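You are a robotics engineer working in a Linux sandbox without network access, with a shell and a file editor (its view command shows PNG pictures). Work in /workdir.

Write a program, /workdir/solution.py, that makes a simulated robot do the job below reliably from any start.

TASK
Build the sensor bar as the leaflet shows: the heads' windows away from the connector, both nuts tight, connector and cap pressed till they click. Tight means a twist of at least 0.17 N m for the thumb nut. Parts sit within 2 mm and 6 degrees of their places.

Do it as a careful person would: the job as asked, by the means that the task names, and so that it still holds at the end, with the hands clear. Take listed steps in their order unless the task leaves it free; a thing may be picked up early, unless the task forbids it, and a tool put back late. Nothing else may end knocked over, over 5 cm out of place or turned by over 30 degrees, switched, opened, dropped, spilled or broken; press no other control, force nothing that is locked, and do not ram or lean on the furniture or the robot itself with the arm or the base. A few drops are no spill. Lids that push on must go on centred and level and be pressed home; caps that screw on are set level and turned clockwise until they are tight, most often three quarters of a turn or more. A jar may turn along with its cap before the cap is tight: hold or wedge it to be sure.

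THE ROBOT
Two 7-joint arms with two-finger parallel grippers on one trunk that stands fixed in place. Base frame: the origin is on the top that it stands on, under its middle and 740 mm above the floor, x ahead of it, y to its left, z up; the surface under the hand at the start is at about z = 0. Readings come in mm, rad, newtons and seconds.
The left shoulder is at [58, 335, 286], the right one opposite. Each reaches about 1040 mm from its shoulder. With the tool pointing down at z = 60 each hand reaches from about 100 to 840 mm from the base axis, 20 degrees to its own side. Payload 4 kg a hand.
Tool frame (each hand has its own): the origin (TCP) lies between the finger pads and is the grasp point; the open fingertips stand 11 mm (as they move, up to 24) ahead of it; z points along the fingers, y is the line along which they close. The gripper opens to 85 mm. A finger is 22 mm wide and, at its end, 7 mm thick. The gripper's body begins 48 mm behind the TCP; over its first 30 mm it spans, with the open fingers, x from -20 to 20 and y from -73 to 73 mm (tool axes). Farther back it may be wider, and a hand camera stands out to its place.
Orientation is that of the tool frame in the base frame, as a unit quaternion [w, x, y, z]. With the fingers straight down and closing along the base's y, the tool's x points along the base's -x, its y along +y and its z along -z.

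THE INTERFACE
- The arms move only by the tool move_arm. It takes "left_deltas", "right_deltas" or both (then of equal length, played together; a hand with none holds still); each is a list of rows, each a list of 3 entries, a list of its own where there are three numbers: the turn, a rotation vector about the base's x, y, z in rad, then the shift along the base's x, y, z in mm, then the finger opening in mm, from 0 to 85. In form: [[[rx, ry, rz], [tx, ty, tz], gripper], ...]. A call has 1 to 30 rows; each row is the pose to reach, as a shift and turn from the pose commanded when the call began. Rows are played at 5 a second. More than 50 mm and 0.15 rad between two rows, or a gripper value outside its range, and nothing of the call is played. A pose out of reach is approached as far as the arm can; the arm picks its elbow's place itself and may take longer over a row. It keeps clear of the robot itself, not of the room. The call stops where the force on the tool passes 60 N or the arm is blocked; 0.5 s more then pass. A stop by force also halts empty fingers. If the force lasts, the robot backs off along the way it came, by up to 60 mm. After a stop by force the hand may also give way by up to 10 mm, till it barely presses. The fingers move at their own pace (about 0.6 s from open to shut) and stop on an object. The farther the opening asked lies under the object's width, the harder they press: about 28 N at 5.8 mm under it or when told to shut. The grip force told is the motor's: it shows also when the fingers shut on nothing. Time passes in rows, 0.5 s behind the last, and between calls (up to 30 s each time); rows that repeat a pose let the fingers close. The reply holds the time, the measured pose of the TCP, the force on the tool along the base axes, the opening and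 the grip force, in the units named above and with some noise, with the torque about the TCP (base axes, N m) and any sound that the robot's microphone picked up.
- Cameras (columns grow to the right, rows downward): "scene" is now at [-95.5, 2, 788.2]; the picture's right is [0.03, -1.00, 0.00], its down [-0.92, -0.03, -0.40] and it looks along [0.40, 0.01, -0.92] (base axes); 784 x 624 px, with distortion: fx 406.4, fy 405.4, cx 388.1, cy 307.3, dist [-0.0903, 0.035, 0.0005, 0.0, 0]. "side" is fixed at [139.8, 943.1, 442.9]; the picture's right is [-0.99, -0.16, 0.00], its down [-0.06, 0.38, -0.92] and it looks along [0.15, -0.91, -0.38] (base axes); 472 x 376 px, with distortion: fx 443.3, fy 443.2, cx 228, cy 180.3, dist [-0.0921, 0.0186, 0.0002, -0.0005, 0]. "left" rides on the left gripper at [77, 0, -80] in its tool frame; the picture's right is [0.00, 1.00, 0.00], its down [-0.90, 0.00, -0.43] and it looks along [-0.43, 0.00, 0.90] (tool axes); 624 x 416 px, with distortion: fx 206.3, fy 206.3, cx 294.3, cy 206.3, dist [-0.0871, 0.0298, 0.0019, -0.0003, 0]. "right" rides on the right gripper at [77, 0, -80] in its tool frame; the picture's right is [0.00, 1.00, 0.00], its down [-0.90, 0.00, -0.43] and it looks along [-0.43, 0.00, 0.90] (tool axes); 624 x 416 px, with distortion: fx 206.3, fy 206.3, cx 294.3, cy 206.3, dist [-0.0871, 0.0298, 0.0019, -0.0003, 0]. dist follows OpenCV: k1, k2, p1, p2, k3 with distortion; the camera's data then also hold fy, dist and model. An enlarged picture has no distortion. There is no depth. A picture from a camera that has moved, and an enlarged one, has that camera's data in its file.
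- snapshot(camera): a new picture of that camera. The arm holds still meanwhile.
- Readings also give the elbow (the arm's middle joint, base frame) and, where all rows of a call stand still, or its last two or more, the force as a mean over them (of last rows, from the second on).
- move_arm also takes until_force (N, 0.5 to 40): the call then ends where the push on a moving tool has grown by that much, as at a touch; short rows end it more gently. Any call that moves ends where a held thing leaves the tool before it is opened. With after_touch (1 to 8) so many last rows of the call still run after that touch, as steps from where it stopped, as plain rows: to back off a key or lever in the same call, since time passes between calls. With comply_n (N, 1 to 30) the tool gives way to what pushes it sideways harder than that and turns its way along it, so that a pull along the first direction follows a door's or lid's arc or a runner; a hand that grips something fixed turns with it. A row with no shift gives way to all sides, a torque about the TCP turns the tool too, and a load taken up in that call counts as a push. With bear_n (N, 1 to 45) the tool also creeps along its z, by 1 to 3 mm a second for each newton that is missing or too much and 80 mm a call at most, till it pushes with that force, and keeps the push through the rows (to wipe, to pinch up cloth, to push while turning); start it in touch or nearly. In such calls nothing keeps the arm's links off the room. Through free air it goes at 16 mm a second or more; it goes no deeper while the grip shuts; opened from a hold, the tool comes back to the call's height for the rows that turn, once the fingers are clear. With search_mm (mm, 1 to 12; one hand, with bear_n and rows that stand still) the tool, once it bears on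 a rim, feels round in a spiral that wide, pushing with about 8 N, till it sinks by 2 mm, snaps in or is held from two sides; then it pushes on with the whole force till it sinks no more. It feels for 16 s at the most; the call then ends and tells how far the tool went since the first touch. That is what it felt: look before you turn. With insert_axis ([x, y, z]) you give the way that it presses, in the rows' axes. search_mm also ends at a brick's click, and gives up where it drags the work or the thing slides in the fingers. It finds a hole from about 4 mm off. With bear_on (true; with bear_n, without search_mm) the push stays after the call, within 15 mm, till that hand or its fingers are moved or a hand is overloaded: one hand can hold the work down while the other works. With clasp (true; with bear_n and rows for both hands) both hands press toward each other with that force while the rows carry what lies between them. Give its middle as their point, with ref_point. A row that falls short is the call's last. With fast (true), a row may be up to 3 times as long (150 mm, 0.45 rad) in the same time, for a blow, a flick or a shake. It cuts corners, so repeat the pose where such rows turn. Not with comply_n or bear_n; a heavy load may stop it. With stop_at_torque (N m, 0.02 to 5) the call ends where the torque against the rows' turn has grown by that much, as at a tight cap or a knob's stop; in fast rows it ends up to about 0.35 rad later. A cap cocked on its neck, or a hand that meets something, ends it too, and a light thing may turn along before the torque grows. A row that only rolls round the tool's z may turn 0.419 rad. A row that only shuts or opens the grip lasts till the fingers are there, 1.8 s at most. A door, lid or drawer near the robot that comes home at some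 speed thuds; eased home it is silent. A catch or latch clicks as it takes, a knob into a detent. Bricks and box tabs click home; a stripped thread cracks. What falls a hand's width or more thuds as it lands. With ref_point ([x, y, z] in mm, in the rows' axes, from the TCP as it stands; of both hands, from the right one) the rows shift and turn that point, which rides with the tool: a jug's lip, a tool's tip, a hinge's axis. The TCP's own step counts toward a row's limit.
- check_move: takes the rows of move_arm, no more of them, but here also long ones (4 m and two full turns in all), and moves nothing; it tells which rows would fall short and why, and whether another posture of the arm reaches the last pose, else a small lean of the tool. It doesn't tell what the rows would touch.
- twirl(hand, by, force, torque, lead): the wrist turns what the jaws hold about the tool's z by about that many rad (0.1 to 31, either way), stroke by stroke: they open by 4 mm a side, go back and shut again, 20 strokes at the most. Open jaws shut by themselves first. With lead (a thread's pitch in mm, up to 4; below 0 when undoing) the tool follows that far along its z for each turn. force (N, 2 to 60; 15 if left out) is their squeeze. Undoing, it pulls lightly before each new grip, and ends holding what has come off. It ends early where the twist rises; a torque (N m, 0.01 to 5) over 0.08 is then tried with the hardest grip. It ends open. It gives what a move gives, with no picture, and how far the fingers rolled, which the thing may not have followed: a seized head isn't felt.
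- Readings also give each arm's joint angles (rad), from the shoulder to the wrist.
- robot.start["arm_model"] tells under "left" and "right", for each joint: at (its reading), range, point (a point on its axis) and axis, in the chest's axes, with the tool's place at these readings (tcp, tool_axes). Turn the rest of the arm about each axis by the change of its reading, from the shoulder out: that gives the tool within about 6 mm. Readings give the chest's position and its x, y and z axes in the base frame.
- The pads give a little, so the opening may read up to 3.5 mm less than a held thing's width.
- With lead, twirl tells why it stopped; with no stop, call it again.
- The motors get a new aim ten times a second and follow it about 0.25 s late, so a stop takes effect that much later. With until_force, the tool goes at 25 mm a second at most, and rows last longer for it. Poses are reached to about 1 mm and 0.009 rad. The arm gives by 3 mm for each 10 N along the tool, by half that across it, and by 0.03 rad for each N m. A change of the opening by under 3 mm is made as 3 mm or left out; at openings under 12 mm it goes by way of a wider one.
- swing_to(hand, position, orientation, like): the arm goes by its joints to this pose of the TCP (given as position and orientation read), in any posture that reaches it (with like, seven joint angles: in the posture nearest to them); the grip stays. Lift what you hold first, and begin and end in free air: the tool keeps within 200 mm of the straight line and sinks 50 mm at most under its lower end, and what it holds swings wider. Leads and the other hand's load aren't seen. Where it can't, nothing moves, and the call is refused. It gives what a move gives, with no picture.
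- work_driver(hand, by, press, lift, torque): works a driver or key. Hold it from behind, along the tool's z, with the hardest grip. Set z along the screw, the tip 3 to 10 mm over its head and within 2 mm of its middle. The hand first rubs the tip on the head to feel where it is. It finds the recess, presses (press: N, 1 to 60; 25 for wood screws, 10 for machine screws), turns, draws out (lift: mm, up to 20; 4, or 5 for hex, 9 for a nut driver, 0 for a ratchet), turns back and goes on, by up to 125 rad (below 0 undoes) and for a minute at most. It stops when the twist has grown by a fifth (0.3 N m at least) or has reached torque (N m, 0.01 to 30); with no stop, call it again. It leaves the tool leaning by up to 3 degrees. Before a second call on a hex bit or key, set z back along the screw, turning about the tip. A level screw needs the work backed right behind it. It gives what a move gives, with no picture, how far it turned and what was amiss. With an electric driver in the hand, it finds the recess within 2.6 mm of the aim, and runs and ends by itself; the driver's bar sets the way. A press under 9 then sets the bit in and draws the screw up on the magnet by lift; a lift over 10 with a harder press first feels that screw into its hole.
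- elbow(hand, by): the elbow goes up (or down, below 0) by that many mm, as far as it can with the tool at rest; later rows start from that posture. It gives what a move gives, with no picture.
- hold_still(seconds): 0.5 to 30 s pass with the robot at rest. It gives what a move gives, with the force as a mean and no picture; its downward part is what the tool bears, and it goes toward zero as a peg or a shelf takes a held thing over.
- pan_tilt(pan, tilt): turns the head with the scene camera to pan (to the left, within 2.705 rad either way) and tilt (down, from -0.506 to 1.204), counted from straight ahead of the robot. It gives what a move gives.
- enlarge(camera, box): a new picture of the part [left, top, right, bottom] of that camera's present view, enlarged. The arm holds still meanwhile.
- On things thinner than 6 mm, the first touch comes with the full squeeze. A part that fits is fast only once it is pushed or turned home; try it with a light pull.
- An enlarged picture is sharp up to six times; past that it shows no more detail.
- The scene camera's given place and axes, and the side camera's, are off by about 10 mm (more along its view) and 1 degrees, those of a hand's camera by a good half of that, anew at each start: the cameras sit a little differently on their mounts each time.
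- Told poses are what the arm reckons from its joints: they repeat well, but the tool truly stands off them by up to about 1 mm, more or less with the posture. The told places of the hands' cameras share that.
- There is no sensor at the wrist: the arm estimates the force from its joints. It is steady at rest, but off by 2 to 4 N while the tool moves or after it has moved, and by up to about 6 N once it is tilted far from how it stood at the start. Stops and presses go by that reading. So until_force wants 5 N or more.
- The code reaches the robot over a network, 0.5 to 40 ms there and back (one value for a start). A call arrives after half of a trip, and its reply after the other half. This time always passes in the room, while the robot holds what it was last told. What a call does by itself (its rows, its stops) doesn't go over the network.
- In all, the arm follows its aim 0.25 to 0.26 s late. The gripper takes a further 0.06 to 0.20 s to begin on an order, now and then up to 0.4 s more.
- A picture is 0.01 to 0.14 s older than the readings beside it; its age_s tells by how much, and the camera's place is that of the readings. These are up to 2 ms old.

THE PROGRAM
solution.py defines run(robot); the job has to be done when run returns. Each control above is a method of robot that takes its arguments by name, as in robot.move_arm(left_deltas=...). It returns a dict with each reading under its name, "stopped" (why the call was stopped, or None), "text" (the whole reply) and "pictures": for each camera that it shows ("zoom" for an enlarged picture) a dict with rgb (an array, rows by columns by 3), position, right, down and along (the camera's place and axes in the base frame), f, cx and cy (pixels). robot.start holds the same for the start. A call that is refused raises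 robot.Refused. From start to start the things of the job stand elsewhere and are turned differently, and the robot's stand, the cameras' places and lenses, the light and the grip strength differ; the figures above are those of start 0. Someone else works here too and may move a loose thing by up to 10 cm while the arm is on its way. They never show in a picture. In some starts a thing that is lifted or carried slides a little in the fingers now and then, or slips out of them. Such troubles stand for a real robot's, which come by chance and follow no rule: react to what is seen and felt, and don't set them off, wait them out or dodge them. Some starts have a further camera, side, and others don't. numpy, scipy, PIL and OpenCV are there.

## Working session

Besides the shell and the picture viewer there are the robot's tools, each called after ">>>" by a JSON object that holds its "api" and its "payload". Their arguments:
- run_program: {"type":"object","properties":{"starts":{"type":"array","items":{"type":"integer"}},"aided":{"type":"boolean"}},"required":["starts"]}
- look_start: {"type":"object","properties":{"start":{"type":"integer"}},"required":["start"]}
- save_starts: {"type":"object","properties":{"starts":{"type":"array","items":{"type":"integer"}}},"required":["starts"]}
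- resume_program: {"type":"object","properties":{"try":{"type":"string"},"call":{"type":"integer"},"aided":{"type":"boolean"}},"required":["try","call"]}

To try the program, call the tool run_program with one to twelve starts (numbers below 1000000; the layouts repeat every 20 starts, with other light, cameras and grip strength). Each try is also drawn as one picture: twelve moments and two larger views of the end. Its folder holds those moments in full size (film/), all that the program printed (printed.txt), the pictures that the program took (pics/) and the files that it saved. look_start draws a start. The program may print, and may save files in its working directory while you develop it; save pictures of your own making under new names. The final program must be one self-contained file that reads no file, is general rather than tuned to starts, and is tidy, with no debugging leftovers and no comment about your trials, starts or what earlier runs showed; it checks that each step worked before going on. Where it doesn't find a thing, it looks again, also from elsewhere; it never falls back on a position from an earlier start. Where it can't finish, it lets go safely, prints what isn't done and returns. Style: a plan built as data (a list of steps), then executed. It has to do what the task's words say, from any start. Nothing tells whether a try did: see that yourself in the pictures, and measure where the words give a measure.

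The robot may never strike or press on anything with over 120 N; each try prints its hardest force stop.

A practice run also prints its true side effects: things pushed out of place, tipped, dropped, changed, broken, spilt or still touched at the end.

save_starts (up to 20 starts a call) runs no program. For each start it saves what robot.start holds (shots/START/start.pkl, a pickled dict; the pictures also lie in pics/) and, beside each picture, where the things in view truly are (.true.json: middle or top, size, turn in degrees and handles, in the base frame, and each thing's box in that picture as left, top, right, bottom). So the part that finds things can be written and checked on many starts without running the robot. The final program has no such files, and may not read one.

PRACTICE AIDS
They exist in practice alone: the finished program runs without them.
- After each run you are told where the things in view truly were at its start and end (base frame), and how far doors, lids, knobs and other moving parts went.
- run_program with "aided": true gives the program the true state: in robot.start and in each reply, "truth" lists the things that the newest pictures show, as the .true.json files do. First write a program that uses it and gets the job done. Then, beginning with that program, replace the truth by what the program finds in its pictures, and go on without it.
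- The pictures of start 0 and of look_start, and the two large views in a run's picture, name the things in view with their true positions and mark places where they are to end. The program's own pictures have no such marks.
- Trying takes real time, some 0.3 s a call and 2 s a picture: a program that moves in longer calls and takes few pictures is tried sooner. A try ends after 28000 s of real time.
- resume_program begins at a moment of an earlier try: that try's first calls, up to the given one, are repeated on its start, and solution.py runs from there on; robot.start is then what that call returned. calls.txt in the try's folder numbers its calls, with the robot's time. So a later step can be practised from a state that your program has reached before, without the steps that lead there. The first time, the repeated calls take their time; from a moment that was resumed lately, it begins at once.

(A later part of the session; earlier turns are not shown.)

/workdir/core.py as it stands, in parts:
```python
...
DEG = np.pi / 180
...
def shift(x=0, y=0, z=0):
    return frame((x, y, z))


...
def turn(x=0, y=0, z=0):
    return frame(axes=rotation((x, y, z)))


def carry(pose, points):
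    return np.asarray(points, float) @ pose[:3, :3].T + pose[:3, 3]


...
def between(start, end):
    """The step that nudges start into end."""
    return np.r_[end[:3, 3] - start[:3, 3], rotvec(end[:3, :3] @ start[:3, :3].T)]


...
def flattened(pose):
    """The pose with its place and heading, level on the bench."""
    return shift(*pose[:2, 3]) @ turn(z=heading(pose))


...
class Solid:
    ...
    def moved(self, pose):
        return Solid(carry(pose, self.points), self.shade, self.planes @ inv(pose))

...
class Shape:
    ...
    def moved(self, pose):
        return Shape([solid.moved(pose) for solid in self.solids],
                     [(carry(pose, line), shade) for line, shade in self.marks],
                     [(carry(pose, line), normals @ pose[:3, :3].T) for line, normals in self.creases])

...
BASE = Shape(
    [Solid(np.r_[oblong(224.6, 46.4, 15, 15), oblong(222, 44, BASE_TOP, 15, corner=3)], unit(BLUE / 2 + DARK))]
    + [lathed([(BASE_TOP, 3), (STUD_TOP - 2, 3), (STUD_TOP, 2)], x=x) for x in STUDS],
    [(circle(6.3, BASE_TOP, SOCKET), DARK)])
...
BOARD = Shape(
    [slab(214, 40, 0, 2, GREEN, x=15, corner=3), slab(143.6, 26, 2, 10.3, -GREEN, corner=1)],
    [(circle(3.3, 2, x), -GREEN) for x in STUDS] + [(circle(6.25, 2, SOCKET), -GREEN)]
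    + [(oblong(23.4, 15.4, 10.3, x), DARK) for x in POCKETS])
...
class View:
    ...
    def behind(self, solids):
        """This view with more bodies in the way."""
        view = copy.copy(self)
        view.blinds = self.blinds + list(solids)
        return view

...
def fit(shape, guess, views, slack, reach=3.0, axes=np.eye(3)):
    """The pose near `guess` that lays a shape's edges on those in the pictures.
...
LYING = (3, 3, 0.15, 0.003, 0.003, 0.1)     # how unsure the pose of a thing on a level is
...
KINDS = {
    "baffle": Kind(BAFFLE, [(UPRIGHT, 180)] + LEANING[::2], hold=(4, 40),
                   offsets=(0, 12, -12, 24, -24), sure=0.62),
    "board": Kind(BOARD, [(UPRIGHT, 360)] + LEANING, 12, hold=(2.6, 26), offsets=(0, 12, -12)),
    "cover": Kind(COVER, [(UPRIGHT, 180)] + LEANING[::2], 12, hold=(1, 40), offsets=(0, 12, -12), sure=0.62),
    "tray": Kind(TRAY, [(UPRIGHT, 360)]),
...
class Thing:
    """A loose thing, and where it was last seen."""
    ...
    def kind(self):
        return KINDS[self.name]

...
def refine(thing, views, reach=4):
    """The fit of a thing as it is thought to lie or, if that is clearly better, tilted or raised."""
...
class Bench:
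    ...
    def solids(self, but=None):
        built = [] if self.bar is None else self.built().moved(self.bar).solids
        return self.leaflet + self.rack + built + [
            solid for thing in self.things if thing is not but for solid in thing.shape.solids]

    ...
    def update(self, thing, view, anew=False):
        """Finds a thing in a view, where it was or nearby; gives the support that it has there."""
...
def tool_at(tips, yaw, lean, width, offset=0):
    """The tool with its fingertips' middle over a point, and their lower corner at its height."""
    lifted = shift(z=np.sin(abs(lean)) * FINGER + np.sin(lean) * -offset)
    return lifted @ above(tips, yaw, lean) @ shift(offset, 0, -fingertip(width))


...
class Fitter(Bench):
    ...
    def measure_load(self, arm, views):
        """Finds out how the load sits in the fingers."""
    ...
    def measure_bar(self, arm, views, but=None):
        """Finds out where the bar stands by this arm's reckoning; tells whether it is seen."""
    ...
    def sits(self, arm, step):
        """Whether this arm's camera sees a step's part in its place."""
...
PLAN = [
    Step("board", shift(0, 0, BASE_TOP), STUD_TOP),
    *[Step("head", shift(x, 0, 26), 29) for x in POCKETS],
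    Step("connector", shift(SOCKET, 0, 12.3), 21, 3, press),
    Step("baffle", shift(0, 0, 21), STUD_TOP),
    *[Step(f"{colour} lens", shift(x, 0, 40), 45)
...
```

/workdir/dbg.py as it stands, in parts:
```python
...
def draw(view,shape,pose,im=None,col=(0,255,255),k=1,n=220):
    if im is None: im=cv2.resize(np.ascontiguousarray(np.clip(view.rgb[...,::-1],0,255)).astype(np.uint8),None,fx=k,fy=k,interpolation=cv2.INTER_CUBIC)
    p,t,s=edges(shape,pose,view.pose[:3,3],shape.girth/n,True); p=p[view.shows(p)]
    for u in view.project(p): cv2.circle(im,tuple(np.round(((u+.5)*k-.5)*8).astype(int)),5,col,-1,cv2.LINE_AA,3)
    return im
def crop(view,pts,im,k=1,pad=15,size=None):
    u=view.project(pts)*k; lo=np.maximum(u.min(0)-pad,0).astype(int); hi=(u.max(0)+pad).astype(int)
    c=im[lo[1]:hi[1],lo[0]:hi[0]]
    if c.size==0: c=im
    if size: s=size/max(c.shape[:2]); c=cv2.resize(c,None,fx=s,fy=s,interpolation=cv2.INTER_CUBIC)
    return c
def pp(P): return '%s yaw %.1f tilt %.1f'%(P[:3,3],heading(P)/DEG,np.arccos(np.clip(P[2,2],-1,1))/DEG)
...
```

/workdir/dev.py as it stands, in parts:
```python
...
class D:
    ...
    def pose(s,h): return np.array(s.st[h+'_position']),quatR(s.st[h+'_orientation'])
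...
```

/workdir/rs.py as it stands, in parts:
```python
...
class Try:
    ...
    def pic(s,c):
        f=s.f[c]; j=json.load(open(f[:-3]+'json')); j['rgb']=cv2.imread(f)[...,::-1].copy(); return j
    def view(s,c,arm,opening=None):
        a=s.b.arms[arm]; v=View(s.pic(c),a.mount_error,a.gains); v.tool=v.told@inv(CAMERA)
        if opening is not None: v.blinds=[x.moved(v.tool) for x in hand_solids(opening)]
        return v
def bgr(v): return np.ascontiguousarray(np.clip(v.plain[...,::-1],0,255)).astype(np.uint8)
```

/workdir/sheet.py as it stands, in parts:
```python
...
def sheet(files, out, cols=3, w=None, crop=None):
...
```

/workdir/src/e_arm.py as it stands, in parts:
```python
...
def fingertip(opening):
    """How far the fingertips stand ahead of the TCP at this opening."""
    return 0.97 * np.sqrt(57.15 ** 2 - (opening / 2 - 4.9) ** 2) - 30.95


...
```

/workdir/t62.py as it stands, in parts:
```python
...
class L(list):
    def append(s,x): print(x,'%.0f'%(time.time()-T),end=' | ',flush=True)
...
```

View /workdir/v/s.png

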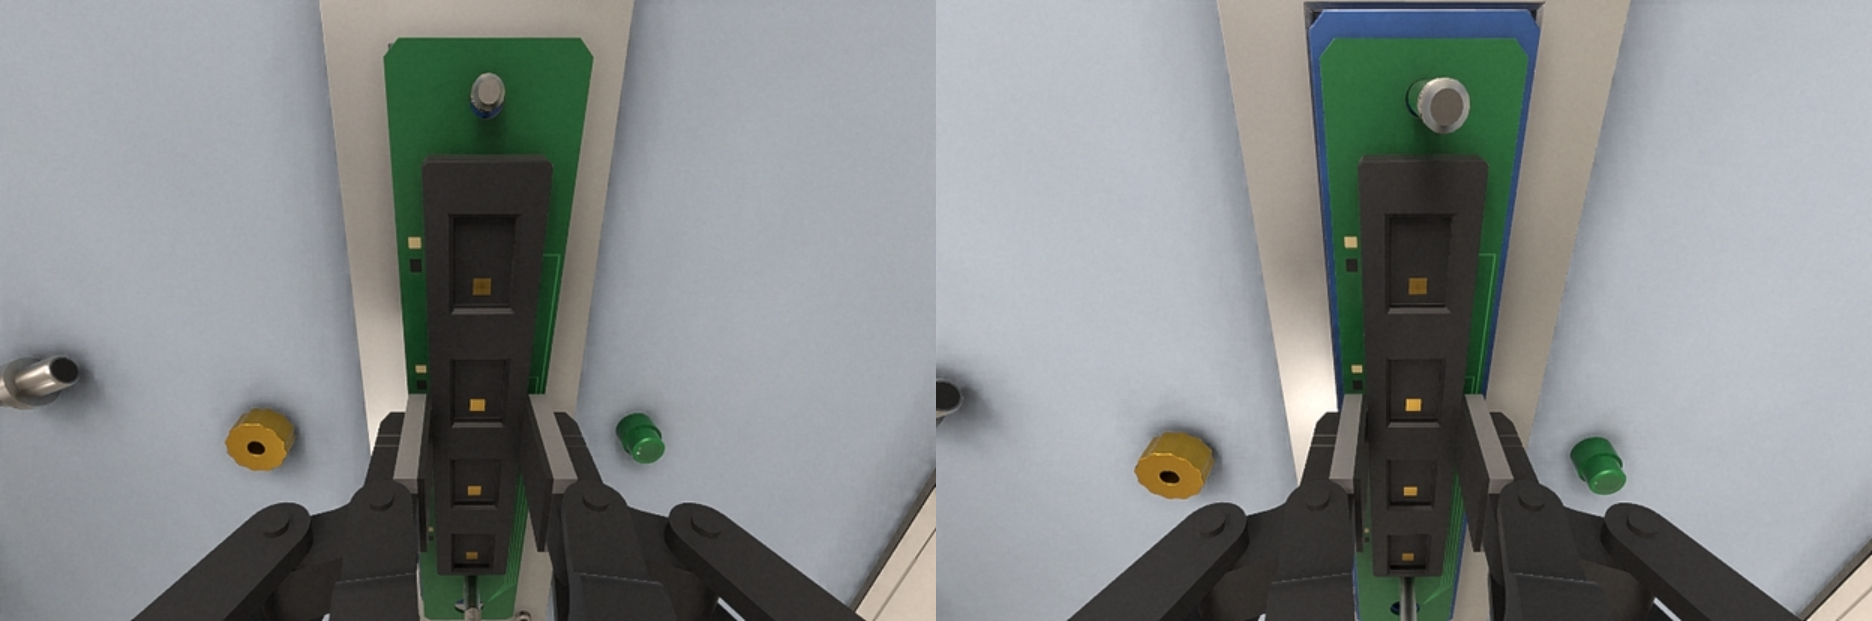

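```bash
cd /workdir; export OMP_NUM_THREADS=1 OPENBLAS_NUM_THREADS=1; cat > t81.py <<'E'
from rs import *
T=Try('060_start902'); b=T.b; ims=[]; arm=b.arms[0]; st=PLAN[0]
th=Thing('board',shift(347,458,12)@turn(z=-86*DEG))
vs=[T.view(c,0,36) for c in (63,65)]
f=refine(th,vs); print(pp(f.pose),f.score)
f=refine(Thing('board',f.pose),vs); print(pp(f.pose),f.score)
tool=f.pose@tool_at((0,0,2.6),0,0,26,0)
if (tool[:3,0]@vs[0].tool[:3,0])<0: tool=f.pose@tool_at((0,0,2.6),np.pi,0,26,0)
load=Thing('board',inv(tool)@f.pose); arm.load=load; arm.taken=load.pose; arm.bar=flattened(arm.bar)
_f=core.fit
def f2(sh,g,vs,*a,**kw):
    r=_f(sh,g,vs,*a,**kw); print('     fit %.2f %.2f'%(r.score,r.support),np.round(between(g,r.pose)[:3],2),np.round(between(g,r.pose)[3:]/DEG,2)); return r
core.fit=f2
for cs in ((74,75),(77,78),(88,89)):
    vs=[T.view(c,0,26) for c in cs]
    b.measure_load(arm,vs); b.measure_bar(arm,vs)
    P=vs[0].tool@load.pose
    goal=arm.bar@st.seat@inv(load.pose)
    print(cs,'load',pp(P),np.round(P[:3,2],3),'bar',pp(arm.bar),'goal',np.round(goal[:3,3],2),np.round(goal[:3,2],3))
    for v in vs:
        im=draw(v,BOARD,P,bgr(v),n=400); im=draw(v.behind(BOARD.moved(P).solids),BASE,arm.bar,im,n=600); ims.append(im)
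sheet(ims,'v/s.png',2)
E
python t81.py; sed -n 1,60p dbg.py | grep -n "def draw" -A14
```

```text
[346.42 458.24  11.97] yaw -86.3 tilt 0.0 0.86062255981314
[346.42 458.24  11.96] yaw -86.3 tilt 0.0 0.8606493399900361
     fit 0.80 0.74 [ 0.25  0.22 -0.39] [-0.03  0.44 -0.08]
     fit 0.80 0.72 [-0.04 -0.58  0.33] [-0.08 -0.21 -0.04]
     fit 0.97 0.64 [-0.03  0.03 -0.  ] [-0.    0.    0.07]
(74, 75) load [370.74 116.    34.07] yaw -89.8 tilt 0.5 [0.01 0.   1.  ] bar [315.24 115.44   0.33] yaw -89.9 tilt 0.2 goal [314.62 115.27  46.24] [ 0.01 -0.   -1.  ]
     fit 0.81 0.84 [ 0.25 -0.02 -1.  ] [ 0.85 -0.11  0.18]
     fit 0.91 0.72 [-0.02  0.24 -0.63] [ 0.28  0.1  -0.03]
     fit 0.00 0.00 [0. 0. 0.] [0. 0. 0.]
(77, 78) load [315.59 115.68  72.26] yaw -90.2 tilt 1.0 [-0.01 -0.01  1.  ] bar [315.22 115.68  -0.29] yaw -89.9 tilt 0.2 goal [314.49 115.72  46.62] [ 0.01 -0.01 -1.  ]
     fit 0.76 0.72 [-0.17  0.83  1.24] [ 6.63 -0.11  0.38]
     fit 0.68 0.61 [-0.29  0.1  -0.25] [-0.05 -0.1  -0.1 ]
     fit 0.86 0.48 [-1.19 -0.05 -0.  ] [-0.   -0.    0.44]
(88, 89) load [260.17 116.48  82.71] yaw -89.8 tilt 6.6 [-0.   -0.12  0.99] bar [313.74 115.73  -0.54] yaw -89.6 tilt 0.3 goal [313.13 118.08  45.03] [ 0.01 -0.13 -0.99]
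5:def draw(view,shape,pose,im=None,col=(0,255,255),k=1,n=220):
6-    if im is None: im=cv2.resize(np.ascontiguousarray(np.clip(view.rgb[...,::-1],0,255)).astype(np.uint8),None,fx=k,fy=k,interpolation=cv2.INTER_CUBIC)
7-    p,t,s=edges(shape,pose,view.pose[:3,3],shape.girth/n,True); p=p[view.shows(p)]
8-    for u in view.project(p): cv2.circle(im,tuple(np.round(((u+.5)*k-.5)*8).astype(int)),5,col,-1,cv2.LINE_AA,3)
9-    return im
10-def crop(view,pts,im,k=1,pad=15,size=None):
11-    u=view.project(pts)*k; lo=np.maximum(u.min(0)-pad,0).astype(int); hi=(u.max(0)+pad).astype(int)
12-    c=im[lo[1]:hi[1],lo[0]:hi[0]]
13-    if c.size==0: c=im
14-    if size: s=size/max(c.shape[:2]); c=cv2.resize(c,None,fx=s,fy=s,interpolation=cv2.INTER_CUBIC)
15-    return c
16-def pp(P): return '%s yaw %.1f tilt %.1f'%(P[:3,3],heading(P)/DEG,np.arccos(np.clip(P[2,2],-1,1))/DEG)
17-def oldrack(b):
18-    if 'racks' in b.__dict__:
19-        p=b.racks[0].points; c=p.mean(0); d=[s.points.mean(0) for s in b.racks]; yaw=np.arctan2(*(p[1]-p[6])[1::-1]) 
```

View /workdir/v/s.png

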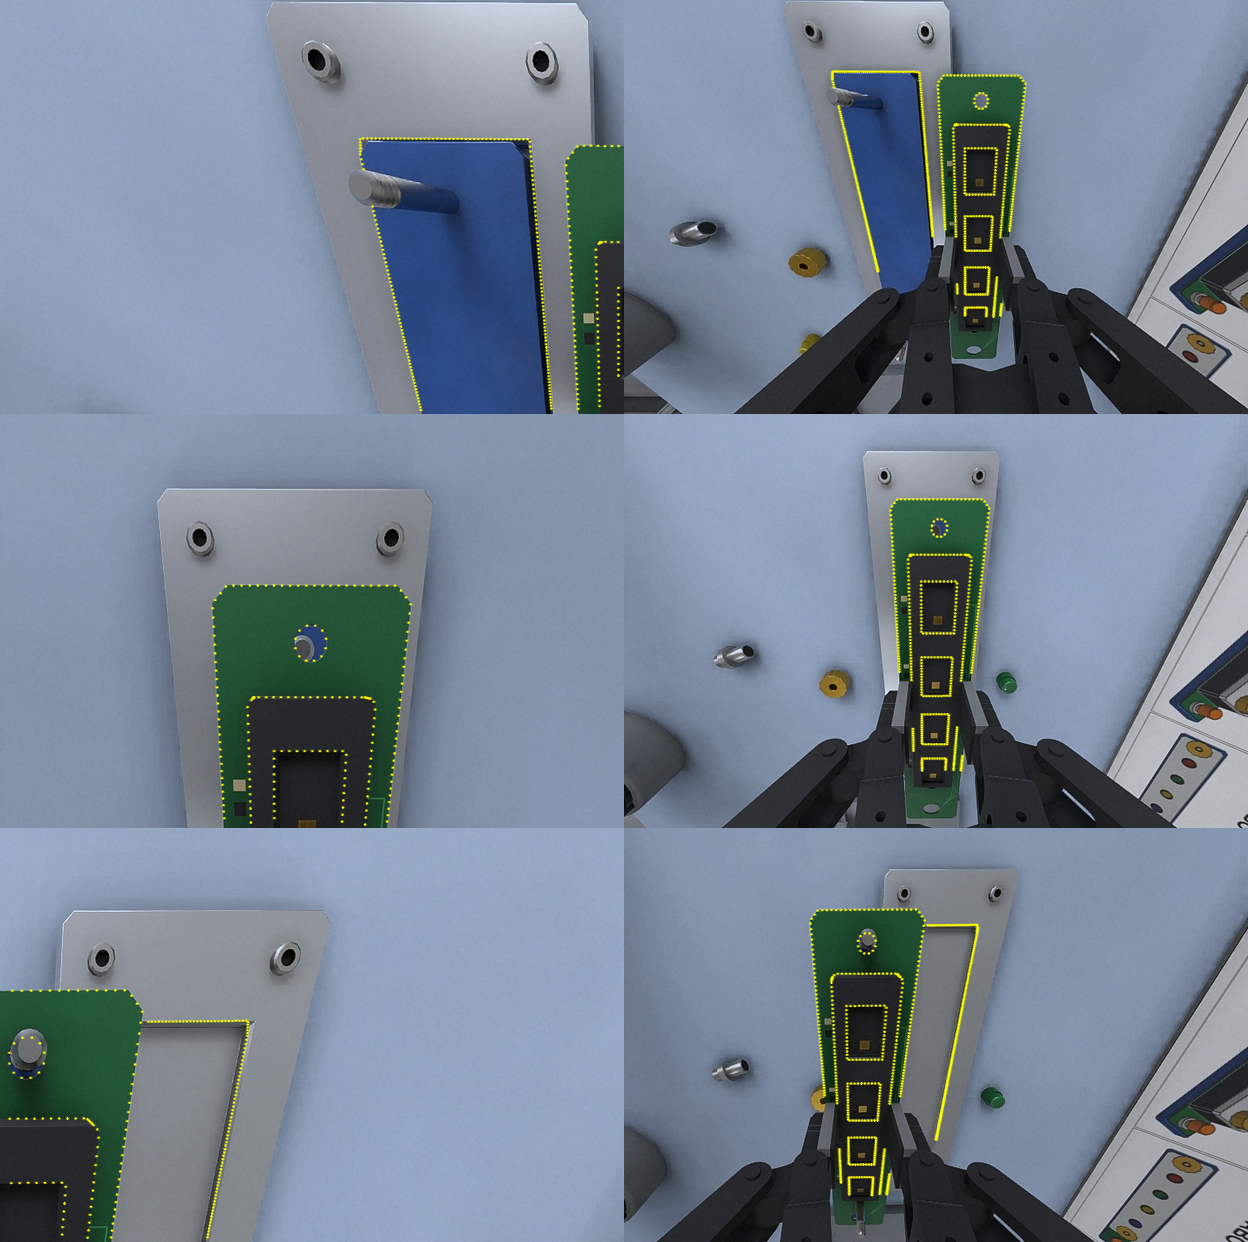

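```bash
cd /workdir; export OMP_NUM_THREADS=1 OPENBLAS_NUM_THREADS=1; cat > t82.py <<'E'
from rs import *
T=Try('060_start911'); b=T.b; ims=[]
for a in b.arms: print(pp(a.bar))
calls=[l.split() for l in open(T.d+'/calls.txt')]
print(len(calls))
for c in T.f:
    if c>380:
        p=T.pic(c); print(c,calls[c-1][1] if int(calls[c-1][0])==c else calls[c][1],np.round(p['position']),np.round(p['along'],2),round(p['f']))
E
python t82.py | head -90
```

```text
[315.3  264.92   0.  ] yaw -90.0 tilt 0.0
[315.23 264.67   0.  ] yaw -90.0 tilt 0.0
839
389 700.2 [315. 361. 178.] [ 0.   -0.43 -0.9 ] 1059
391 701.3 [314. 359. 171.] [ 0.   -0.43 -0.91] 889
392 701.3 [314. 359. 171.] [ 0.   -0.43 -0.91] 230
399 709.1 [318. 358. 244.] [-0.01 -0.42 -0.91] 1431
400 709.2 [318. 358. 244.] [-0.01 -0.42 -0.91] 319
405 724.8 [ 490. -273.  200.] [-0.3  0.3 -0.9] 209
406 724.9 [ 490. -273.  201.] [-0.3  0.3 -0.9] 1227
409 728.3 [ 464. -259.  220.] [-0.27  0.33 -0.9 ] 1364
411 731.9 [ 465. -258.  148.] [-0.28  0.33 -0.9 ] 1020
422 746.7 [315. 170. 178.] [-0.    0.43 -0.9 ] 1124
424 747.8 [316. 170. 171.] [-0.    0.42 -0.91] 926
425 747.8 [316. 170. 171.] [-0.    0.42 -0.91] 224
432 756.1 [317. 171. 242.] [-0.01  0.43 -0.9 ] 1411
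433 756.1 [317. 171. 242.] [-0.01  0.43 -0.9 ] 294
435 759.6 [264. 128. 200.] [-0.3  0.3 -0.9] 210
436 759.8 [264. 128. 200.] [-0.3  0.3 -0.9] 1228
439 762.4 [244. 147. 220.] [-0.3   0.31 -0.9 ] 1364
441 766.0 [243. 148. 148.] [-0.3   0.31 -0.9 ] 1020
449 775.8 [316. 134. 178.] [-0.    0.43 -0.9 ] 1124
451 776.9 [316. 136. 172.] [ 0.    0.41 -0.91] 926
452 776.9 [316. 136. 172.] [ 0.    0.41 -0.91] 256
459 785.3 [317. 137. 243.] [-0.    0.41 -0.91] 1411
460 785.4 [317. 137. 243.] [-0.    0.41 -0.91] 342
462 787.4 [316.  96. 256.] [-0.    0.43 -0.9 ] 1436
463 787.4 [316.  96. 256.] [-0.    0.43 -0.9 ] 407
470 805.5 [396. 328. 255.] [-0.3 -0.3 -0.9] 1266
471 805.6 [396. 328. 255.] [-0.3 -0.3 -0.9] 356
473 808.1 [364. 351. 256.] [-0.18 -0.39 -0.9 ] 1348
474 808.2 [364. 351. 256.] [-0.18 -0.39 -0.9 ] 316
478 812.6 [390. 322. 239.] [-0.3 -0.3 -0.9] 211
479 812.8 [389. 322. 239.] [-0.3 -0.3 -0.9] 1213
482 816.8 [371. 298. 259.] [-0.31 -0.29 -0.9 ] 1297
484 820.4 [372. 298. 189.] [-0.32 -0.29 -0.9 ] 985
491 830.8 [359. 342. 240.] [-0.18 -0.39 -0.9 ] 214
492 830.9 [359. 341. 240.] [-0.18 -0.39 -0.9 ] 1266
495 835.6 [333. 323. 264.] [-0.09 -0.42 -0.9 ] 1404
497 839.1 [332. 324. 194.] [-0.09 -0.42 -0.9 ] 1115
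504 848.6 [326. 354. 244.] [-0.04 -0.43 -0.9 ] 205
505 848.7 [326. 354. 245.] [-0.04 -0.43 -0.9 ] 1415
508 854.7 [278. 315. 263.] [ 0.21 -0.38 -0.9 ] 1337
510 858.2 [277. 316. 194.] [ 0.21 -0.38 -0.9 ] 1009
517 868.6 [225. 301. 244.] [ 0.37 -0.21 -0.9 ] 212
518 868.8 [225. 301. 244.] [ 0.37 -0.21 -0.9 ] 1230
520 872.6 [256. 335. 245.] [ 0.25 -0.36 -0.9 ] 212
521 874.2 [256. 335. 245.] [ 0.25 -0.36 -0.9 ] 1211
523 879.0 [122. 415. 429.] [ 0.44 -0.   -0.9 ] 447
525 881.2 [384. 414. 430.] [ 0.43  0.   -0.9 ] 450
527 883.6 [383. 715. 430.] [ 0.43 -0.   -0.9 ] 450
529 886.0 [123. 714. 430.] [ 0.43  0.   -0.9 ] 448
531 888.4 [-48. 484. 429.] [ 0.44  0.   -0.9 ] 450
537 905.3 [277. 114. 430.] [-0.43  0.   -0.9 ] 468
539 907.8 [538. 113. 430.] [-0.43  0.   -0.9 ] 465
541 910.6 [ 537. -186.  431.] [-0.43  0.   -0.9 ] 468
543 912.8 [ 276. -186.  431.] [-0.43  0.   -0.9 ] 468
545 916.0 [107.  45. 430.] [-0.43 -0.   -0.9 ] 468
552 961.8 [417. 274. 245.] [-0.42 -0.12 -0.9 ] 212
553 961.9 [417. 274. 245.] [-0.42 -0.12 -0.9 ] 1326
555 966.4 [296. 483. 430.] [-0.37 -0.22 -0.9 ] 324
557 968.7 [557. 483. 429.] [-0.37 -0.22 -0.9 ] 325
559 971.4 [556. 784. 430.] [-0.37 -0.22 -0.9 ] 325
561 974.0 [296. 783. 430.] [-0.37 -0.22 -0.9 ] 325
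563 976.4 [126. 552. 430.] [-0.37 -0.22 -0.9 ] 322
569 989.6 [296. 123. 431.] [-0.37 -0.22 -0.9 ] 319
571 992.2 [557. 122. 430.] [-0.37 -0.21 -0.9 ] 319
573 994.9 [ 556. -178.  431.] [-0.37 -0.21 -0.9 ] 319
575 997.2 [ 296. -177.  431.] [-0.37 -0.21 -0.9 ] 319
577 1000.8 [127.  52. 430.] [-0.37 -0.21 -0.9 ] 319
584 1049.1 [402. 307. 240.] [-0.35 -0.24 -0.9 ] 211
585 1049.3 [402. 307. 240.] [-0.35 -0.24 -0.9 ] 1213
588 1054.3 [392. 253. 264.] [-0.43 -0.03 -0.9 ] 1428
590 1057.8 [391. 254. 194.] [-0.43 -0.03 -0.9 ] 1194
597 1065.8 [418. 230. 245.] [-0.42  0.08 -0.9 ] 208
598 1065.9 [418. 230. 245.] [-0.42  0.08 -0.9 ] 1392
600 1069.1 [418. 268. 245.] [-0.42 -0.08 -0.9 ] 204
601 1069.2 [418. 268. 245.] [-0.42 -0.08 -0.9 ] 1370
603 1074.2 [276. 416. 431.] [-0.43 -0.   -0.9 ] 450
605 1076.7 [537. 415. 430.] [-0.43 -0.   -0.9 ] 450
607 1079.8 [537. 714. 430.] [-0.43  0.   -0.9 ] 450
609 1082.8 [277. 714. 429.] [-0.43 -0.   -0.9 ] 450
611 1085.2 [107. 484. 430.] [-0.43  0.   -0.9 ] 450
617 1100.8 [277. 115. 431.] [-0.43 -0.   -0.9 ] 470
619 1103.3 [538. 114. 431.] [-0.43  0.   -0.9 ] 470
621 1106.1 [ 538. -186.  431.] [-0.43  0.   -0.9 ] 468
623 1108.2 [ 277. -186.  431.] [-0.43 -0.   -0.9 ] 470
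625 1111.5 [106.  45. 431.] [-0.43 -0.   -0.9 ] 468
632 1156.8 [400. 308. 240.] [-0.35 -0.25 -0.9 ] 212
633 1157.0 [400. 308. 240.] [-0.35 -0.25 -0.9 ] 1213Exception ignored on flushing sys.stdout:
BrokenPipeError: [Errno 32] Broken pipe
```

```bash
cd /workdir; export OMP_NUM_THREADS=1 OPENBLAS_NUM_THREADS=1; cat > t83.py <<'E'
from rs import *
T=Try('060_start911'); b=T.b; b.done=PLAN[:11]; st=PLAN[9]; arm=b.arms[0]; ims=[]
arm=b.arms[1]
_f=core.fit; k=[0]
def f2(sh,g,vs,*a,**kw):
    r=_f(sh,g,vs,*a,**kw); print('  fit %.2f %.2f'%(r.score,r.support),np.round(between(g,r.pose)[:3],2),np.round(between(g,r.pose)[3:]/DEG,2))
    k[0]+=1
    if k[0]%3==2:
        for v in vs: ims.append(cv2.resize(draw(v,sh,r.pose,bgr(v),n=500),None,fx=1,fy=1))
    if k[0]%3==0: ims.append(draw(vs[0],sh,r.pose,draw(vs[0],sh,g,bgr(vs[0]),n=80,col=(255,0,255)),n=80))
    return r
core.fit=f2
b.done=PLAN[:10]
b.view_seat=lambda *a:[T.view(c,1,23) for c in (432,433)]
print(b.sits(b.arms[1],st),pp(b.arms[1].bar))
b.done=PLAN[:11]
for cs in((470,471),(473,474)):
    b.view_seat=lambda *a:[T.view(c,0,23) for c in cs]
    print(b.sits(b.arms[0],st),pp(b.arms[0].bar))
for c in (479,482,484): ims.append(bgr(T.view(c,0,23)))
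sheet(ims,'v/s.png',3)
E
python t83.py; sed -n '464,505p' runs/060_start911/calls.txt | tr '\n' ';'
```

```text
  fit 0.71 1.00 [-0.17  0.04 -0.32] [0.08 0.54 0.02]
  fit 0.60 0.69 [ 0.03 -0.1  -0.  ] [-0.    0.   -0.01]
  fit 0.63 0.89 [-0.69  0.77  0.44] [ 2.06  2.12 -0.43]
True [315.09 264.6   -0.32] yaw -89.9 tilt 0.5
  fit 0.52 0.74 [ 0.14  0.53 -1.94] [0.07 0.39 0.12]
  fit 0.38 0.44 [ 0.17 -0.7  -0.  ] [-0.    0.   -0.06]
  fit 0.57 0.78 [-0.73 -1.44  1.  ] [-1.67  2.71  0.02]
True [315.61 264.75  -1.94] yaw -89.9 tilt 0.4
  fit 0.63 0.88 [-0.69  0.67  0.77] [ 0.06  0.34 -0.16]
  fit 0.52 0.59 [ 0.01 -1.35 -0.  ] [-0.    0.   -0.01]
  fit 0.58 0.79 [-0.31 -1.08  0.89] [-3.2   0.55 -0.07]
True [314.93 264.07  -1.17] yaw -90.1 tilt 0.7
464 791.0 s swing_to;465 793.5 s swing_to;466 796.2 s swing_to;467 798.7 s swing_to;468 802.2 s swing_to;469 805.5 s swing_to;470 805.5 s enlarge;471 805.6 s enlarge;472 808.1 s swing_to;473 808.1 s enlarge;474 808.2 s enlarge;475 810.0 s move_arm;476 811.0 s move_arm;477 812.6 s swing_to;478 812.6 s enlarge;479 812.8 s enlarge;480 815.9 s move_arm;481 816.8 s swing_to;482 816.8 s enlarge;483 820.3 s move_arm;484 820.4 s enlarge;485 821.6 s move_arm;486 823.5 s move_arm;487 824.8 s move_arm;488 826.1 s move_arm;489 828.8 s move_arm;490 830.8 s swing_to;491 830.8 s enlarge;492 830.9 s enlarge;493 834.0 s move_arm;494 835.6 s swing_to;495 835.6 s enlarge;496 839.1 s move_arm;497 839.1 s enlarge;498 840.5 s move_arm;499 842.4 s move_arm;500 843.7 s move_arm;501 844.6 s move_arm;502 847.3 s move_arm;503 848.6 s swing_to;504 848.6 s enlarge;505 848.7 s enlarge;
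```

View /workdir/v/s.png

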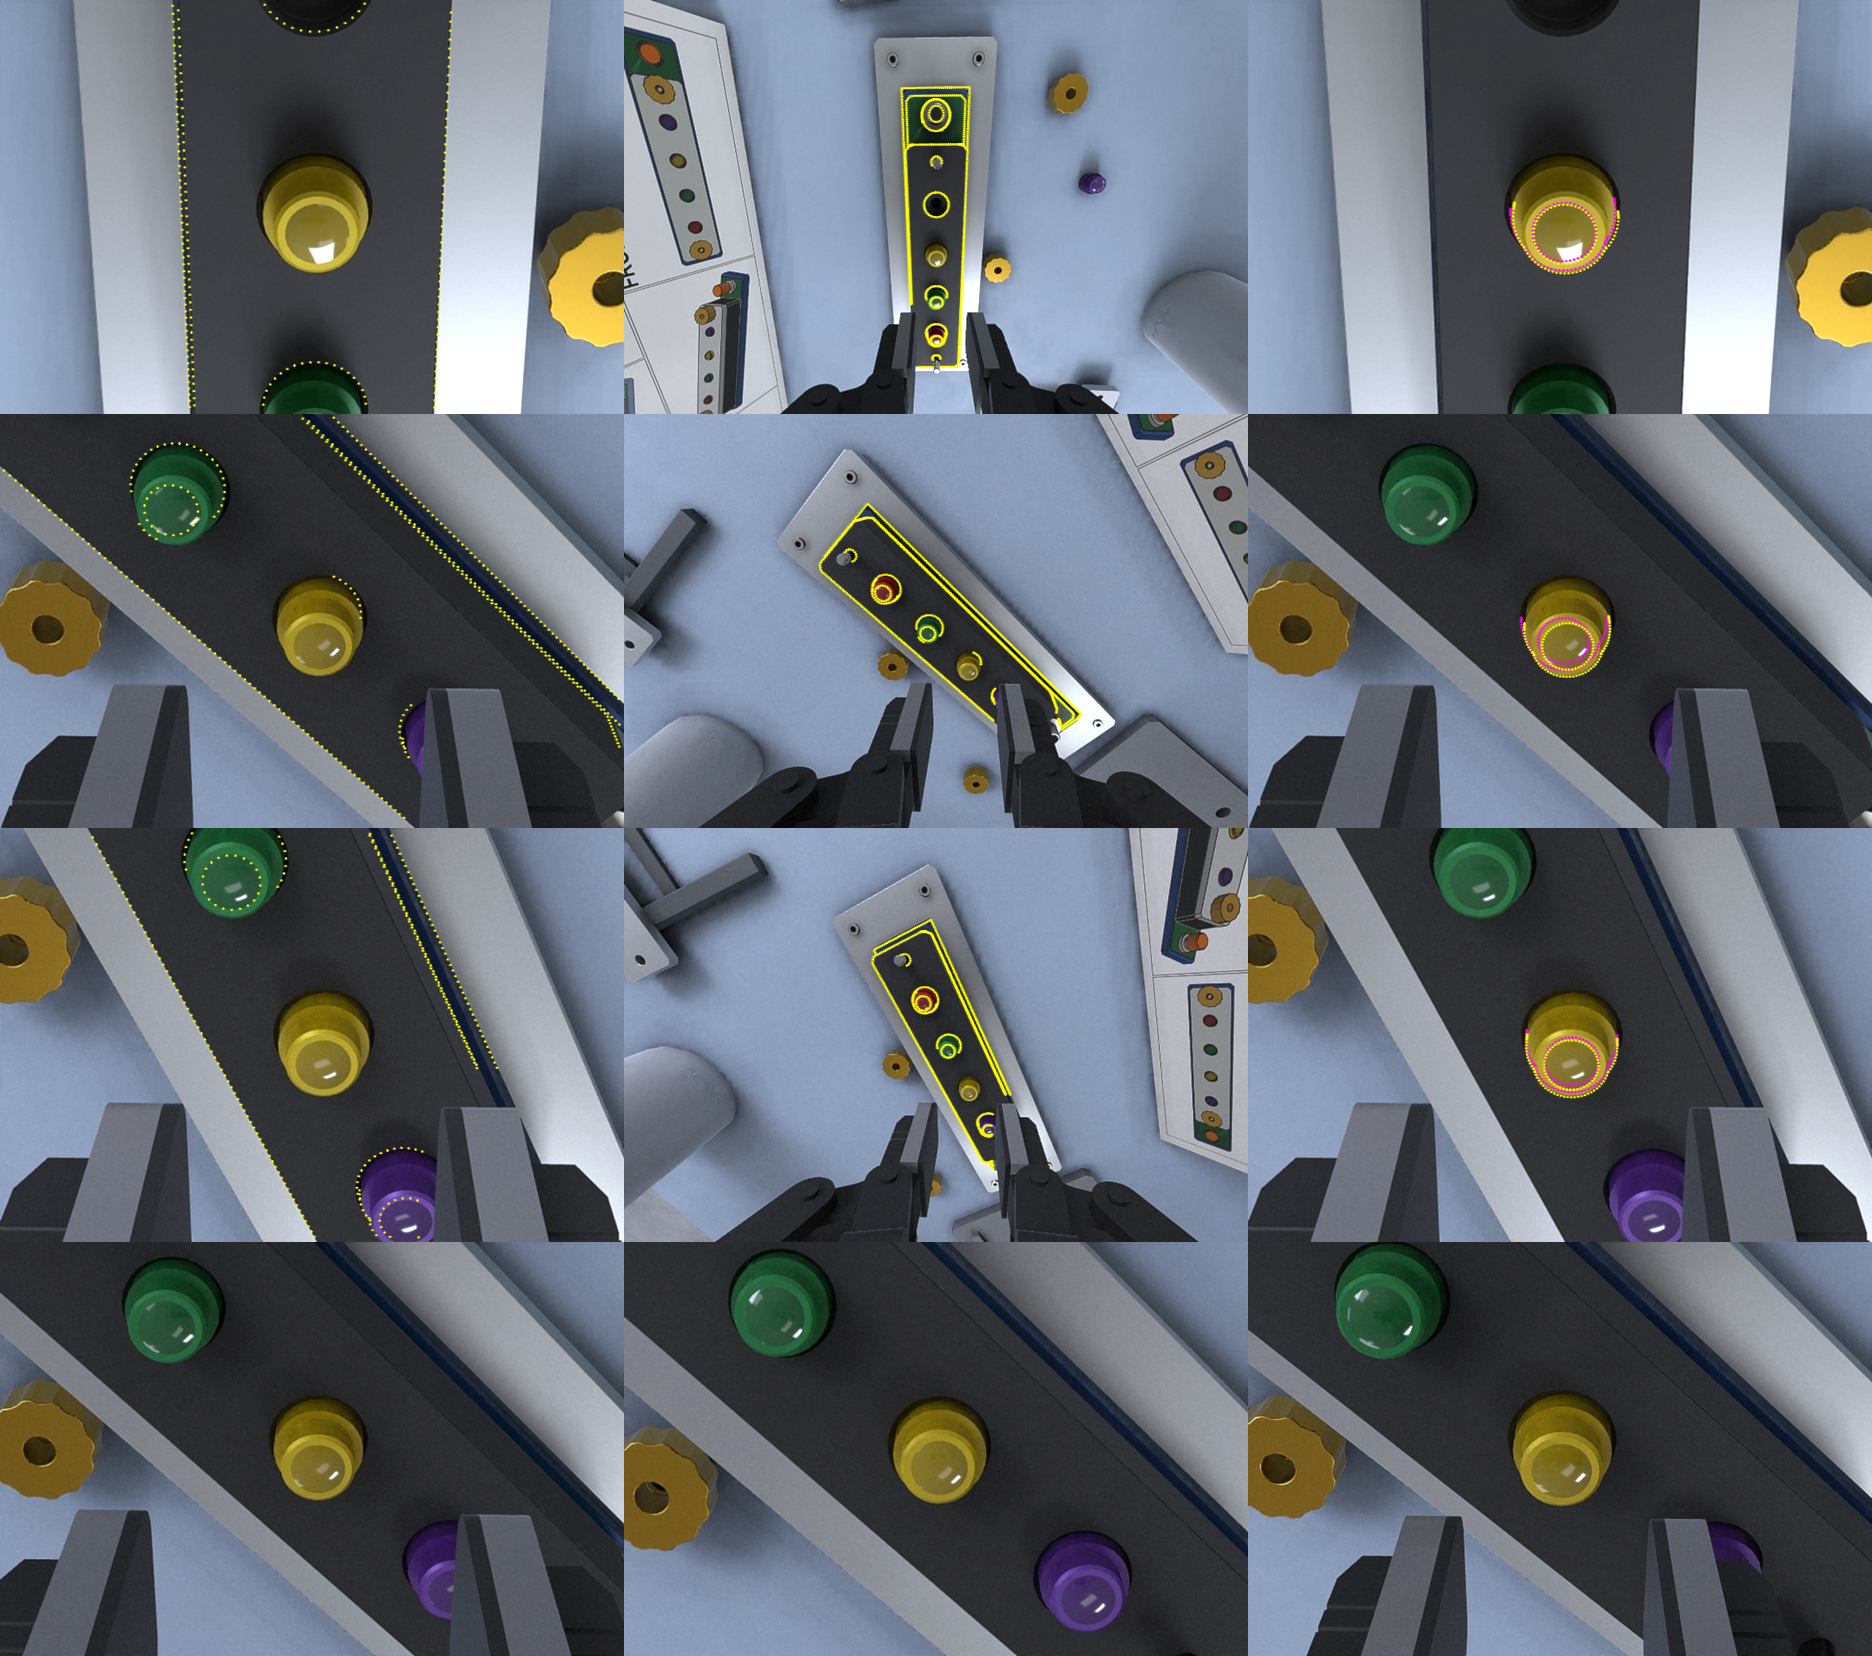

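```bash
cd /workdir; export OMP_NUM_THREADS=1 OPENBLAS_NUM_THREADS=1; sed -n 30,54p src/e_arm.py; cat > t84.py <<'E'
from rs import *
T=Try('060_start911'); b=T.b; b.done=[s for s in PLAN[:11] if s is not PLAN[9]]; st=PLAN[9]; arm=b.arms[0]; ims=[]
b.bar=b.arms[1].bar
print('tip',fingertip(13), 'bar',pp(b.bar))
th=Thing(st.name,b.bar@st.seat); b.things=[th]
for w,c,n in ((478,479,484),(491,492,497)):
    print(b.update(th,T.view(w,0,23)),pp(th.pose))
    close=T.view(c,0,23)
    print(b.update(th,close,True),pp(th.pose))
    f=refine(th,[close.behind(b.solids(th))]); print('refine',pp(f.pose),f.score)
    v=T.view(n,0,23); print('near tool',v.tool[:3,3],v.tool[:3,2], 'grasp z',v.tool[2,3]-35,'level',v.tool[2,3]-35-fingertip(13)-9.4)
    f=refine(th,[v.behind(b.solids(th))]); print('refine',pp(f.pose),f.score)
    ims.append(draw(v,th.kind.shape,f.pose,bgr(v),n=80))
    b.failures.append(v.tool)
for c in (491,492,495): ims.append(bgr(T.view(c,0,23)))
sheet(ims,'v/s.png',3)
E
python t84.py
```

```text
    return solids


@functools.lru_cache(64)
def hand_points(opening):
    """Points on the hand's skin in the tool's frame, and the room that each needs."""
    tip, gap = fingertip(opening), opening / 2
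    fingers = [(x, side * (gap + y), tip - back) for side in (-1, 1) for x in np.linspace(-11, 11, 5)
               for y, back in ((0, 0), (3.5, 0), (7, 0), (0, 9), (13, 9), (0, 22), (13, 22), (13, 36))]
    links = [(x, side * y, z) for side in (-1, 1) for x in (-15, 0, 15)
             for y, z in ((gap + 16, tip - 40), (gap + 31, tip - 43), (72, -60))]
    body = [circle(45, z, corners=10) for z in (-75, -120, -170, -220)]
    boxes = [oblong(34, 30, z, 86)[::2] for z in (-75, -112)] + [
        oblong(26, 40, z, -50)[::2] for z in (-72, -120)] + [oblong(30, 90, -155, 58)[::2]]
    rest = np.concatenate([links] + body + boxes)
    return np.r_[fingers, rest], np.r_[np.full(len(fingers), 0.6), np.full(len(rest), 5.0)]


def skin(shape):
    """Points on the box around a shape."""
    low, high = shape.points.min(0), shape.points.max(0)
    return np.array(list(itertools.product(*(
        np.linspace(a, b, int((b - a) / 25) + 2) for a, b in zip(low, high)))))


tip 24.46377045689997 bar [315.23 264.67   0.  ] yaw -90.0 tilt 0.0
0.4882605831008207 [315.25 246.67  40.  ] yaw -90.0 tilt 0.0
1.0434723174735676 [315.33 246.2   40.  ] yaw -2.6 tilt 0.0
refine [315.27 245.92  40.08] yaw -3.9 tilt 0.1 0.9070011904907826
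near tool [315.48 246.07 109.03] [ 0.  0. -1.] grasp z 74.02645801327805 level 40.16268755637808
refine [317.3  247.25  44.31] yaw -6.4 tilt 0.6 0.9430870179357633
0.5557649672708129 [315.33 246.2   40.  ] yaw -2.6 tilt 0.0
1.1974423859691572 [316.49 248.51  45.  ] yaw 2.6 tilt 0.0
refine [316.43 248.46  45.01] yaw 3.8 tilt 0.2 0.9857474226465014
near tool [315.89 249.04 113.58] [ 0.  0. -1.] grasp z 78.58162317673974 level 44.717852719839776
refine [316.15 248.57  44.86] yaw 0.6 tilt 0.0 0.9896626024582039
```

```bash
cd /workdir; export OMP_NUM_THREADS=1 OPENBLAS_NUM_THREADS=1; cat > t85.py <<'E'
from rs import *
T=Try('060_start911'); b=T.b; b.done=[s for s in PLAN[:11] if s is not PLAN[9]]; st=PLAN[9]; ims=[]
sh=KINDS[st.name].shape
vs=[T.view(c,0,23) for c in (479,484,492,497,505,510,518)]
f=fit(sh,b.bar@st.seat,vs,(3,3,5,.003,.003,.1),3); print('joint',pp(f.pose),f.score)
for c in (484,497):
  v=T.view(c,0,23)
  for z,P in ((40,shift(315.3,246.2,40)),(45,shift(316.5,248.5,45))):
    f=fit(sh,P,[v.behind(b.solids())],LYING,3); print(c,z,pp(f.pose),f.score,f.support)
    im=draw(v,sh,f.pose,k=3,n=80); ims.append(crop(v,carry(f.pose,sh.points),im,3,40,500))
sheet(ims,'v/s.png',4)
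E
python t85.py
```

```text
joint [315.85 246.56  41.35] yaw -88.1 tilt 0.4 0.7134944093032309
484 40 [315.42 245.94  40.06] yaw 1.2 tilt 0.1 0.8295898316626389 0.9475297186667804
484 45 [317.61 247.57  44.92] yaw 2.7 tilt 0.1 0.9455203411023598 1.1371901650853113
497 40 [315.4  246.03  40.11] yaw 1.7 tilt 0.2 0.9082897215173431 1.041022948791747
497 45 [316.15 248.57  44.86] yaw 0.1 tilt 0.0 0.9865789583643434 1.2135597271448417
```

View /workdir/v/s.png

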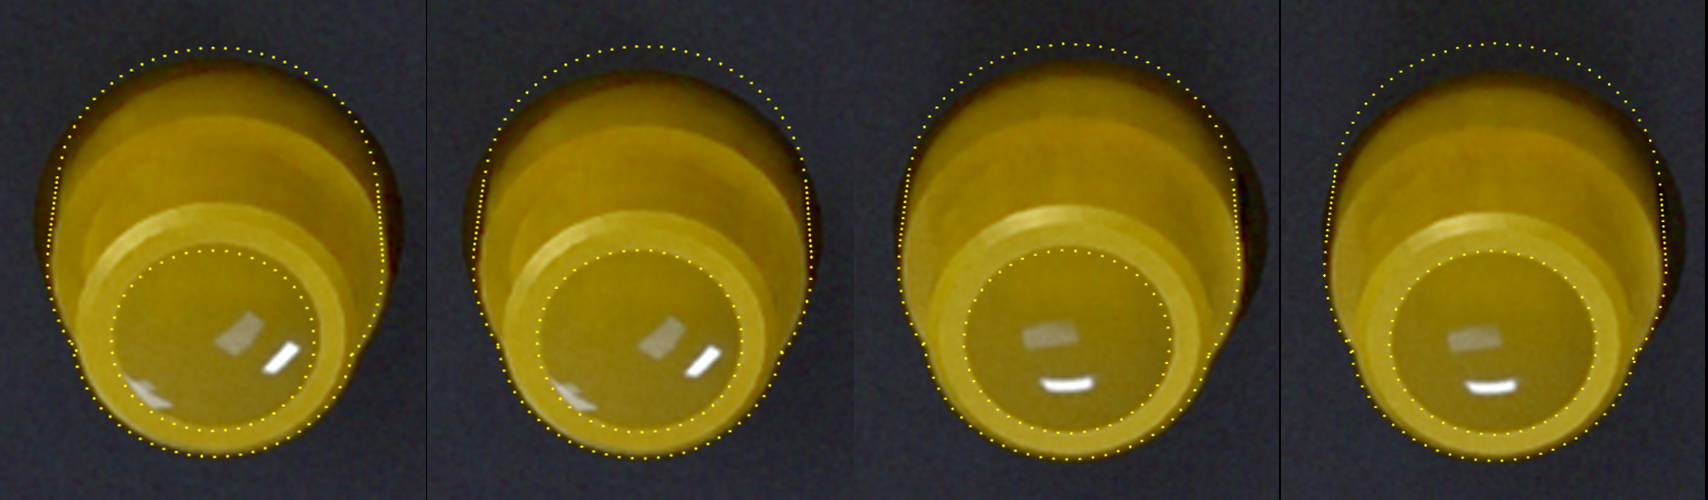

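```bash
cd /workdir; export OMP_NUM_THREADS=1 OPENBLAS_NUM_THREADS=1; cat > t86.py <<'E'
from rs import *
import sys
rows=[];found={}
for d in sorted(glob.glob('/workdir/runs/060_*')+glob.glob('/workdir/runs/057_*')):
    name=d.split('/')[-1]
    T=Try(name); b=T.b
    calls={int(l.split()[0]):l.split()[3] for l in open(d+'/calls.txt')}
    out=[]
    for c in T.f:
        if calls.get(c+1)=='enlarge' and all(calls.get(c+k)=='move_arm' for k in (2,3,4)) and calls.get(c-1)=='move_arm':
            j=json.load(open(T.f[c][:-3]+'json')); p=np.array(j['position']); loc=carry(inv(b.bar),p)
            if abs(loc[1])<8 and abs(abs(loc[0])-80)<30 and 160<p[2]<200 and j['f']<760: out.append((c,np.round(loc),round(j['f'])))
    print(name,out); found[name]=[o[0] for o in out]
pickle.dump(found,open('holes.pkl','wb'))
E
time python t86.py
```

```text
057_start901 [(77, array([-78.,  -0., 178.]), 441), (344, array([ 79.,   2., 177.]), 417), (535, array([-77.,   0., 174.]), 439)]
057_start904 [(100, array([-77.,   0., 179.]), 446), (309, array([ 78.,   1., 178.]), 421), (514, array([-78.,   3., 175.]), 441)]
057_start906 [(79, array([-77.,   0., 180.]), 466), (303, array([-74.,  -2., 181.]), 463), (471, array([ 79.,  -1., 176.]), 460)]
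057_start908 [(80, array([-90.,  -1., 178.]), 402), (409, array([ 76.,   1., 182.]), 419), (600, array([-78.,  -1., 176.]), 428)]
057_start910 [(79, array([-75.,  -2., 181.]), 434), (336, array([ 77.,   0., 180.]), 404), (563, array([-77.,   1., 173.]), 472)]
057_start912 [(76, array([-78.,   0., 179.]), 472), (316, array([-78.,   2., 178.]), 407), (507, array([ 77.,   0., 176.]), 467)]
057_start915 [(95, array([-79.,  -1., 179.]), 412), (325, array([-79.,   1., 178.]), 375), (568, array([-80.,  -0., 175.]), 408)]
057_start916 [(75, array([-76.,  -3., 179.]), 434), (422, array([-77.,   1., 178.]), 408), (616, array([-75.,  -1., 175.]), 436)]
057_start918 [(79, array([ 78.,  -1., 177.]), 458), (560, array([ 77.,  -1., 184.]), 428), (752, array([ 79.,   1., 178.]), 463)]
057_start919 [(77, array([-77.,   1., 180.]), 443), (323, array([-77.,   1., 179.]), 421), (552, array([ 77.,  -1., 176.]), 441)]
060_start900 [(98, array([-77.,  -1., 180.]), 460), (112, array([-76.,  -1., 180.]), 455), (372, array([-78.,  -0., 176.]), 414), (536, array([ 78.,   1., 174.]), 430)]
060_start902 [(77, array([-77.,  -1., 180.]), 455), (94, array([-88.,  -2., 173.]), 456)]
060_start903 [(79, array([ 77.,  -1., 178.]), 413), (301, array([-76.,   1., 178.]), 428), (578, array([ 90.,   0., 173.]), 394)]
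060_start905 [(79, array([-79.,  -0., 181.]), 435), (612, array([-78.,  -1., 178.]), 407), (785, array([ 78.,   0., 176.]), 465)]
060_start907 [(75, array([ 75.,  -3., 178.]), 470), (322, array([ 76.,   1., 180.]), 439), (527, array([ 77.,  -1., 173.]), 459)]
060_start909 [(76, array([-77.,  -1., 180.]), 457), (331, array([-77.,   1., 184.]), 434), (519, array([ 76.,   1., 175.]), 448)]
060_start911 [(79, array([-79.,  -0., 179.]), 473), (318, array([ 76.,  -0., 178.]), 455)]
060_start913 [(79, array([ 77.,  -2., 179.]), 460), (356, array([-79.,  -1., 177.]), 400), (555, array([ 78.,   0., 173.]), 455)]
060_start914 [(78, array([ 77.,  -1., 180.]), 458), (95, array([ 72.,   1., 182.]), 456), (382, array([-76.,  -2., 179.]), 411), (564, array([ 75.,   1., 176.]), 458)]
060_start917 [(81, array([-64.,  -1., 179.]), 504), (95, array([-58.,  -3., 183.]), 511), (310, array([ 78.,  -1., 179.]), 415), (505, array([ 77.,   1., 174.]), 439)]
real	1m38.588s
user	1m36.389s
sys	0m1.972s
```

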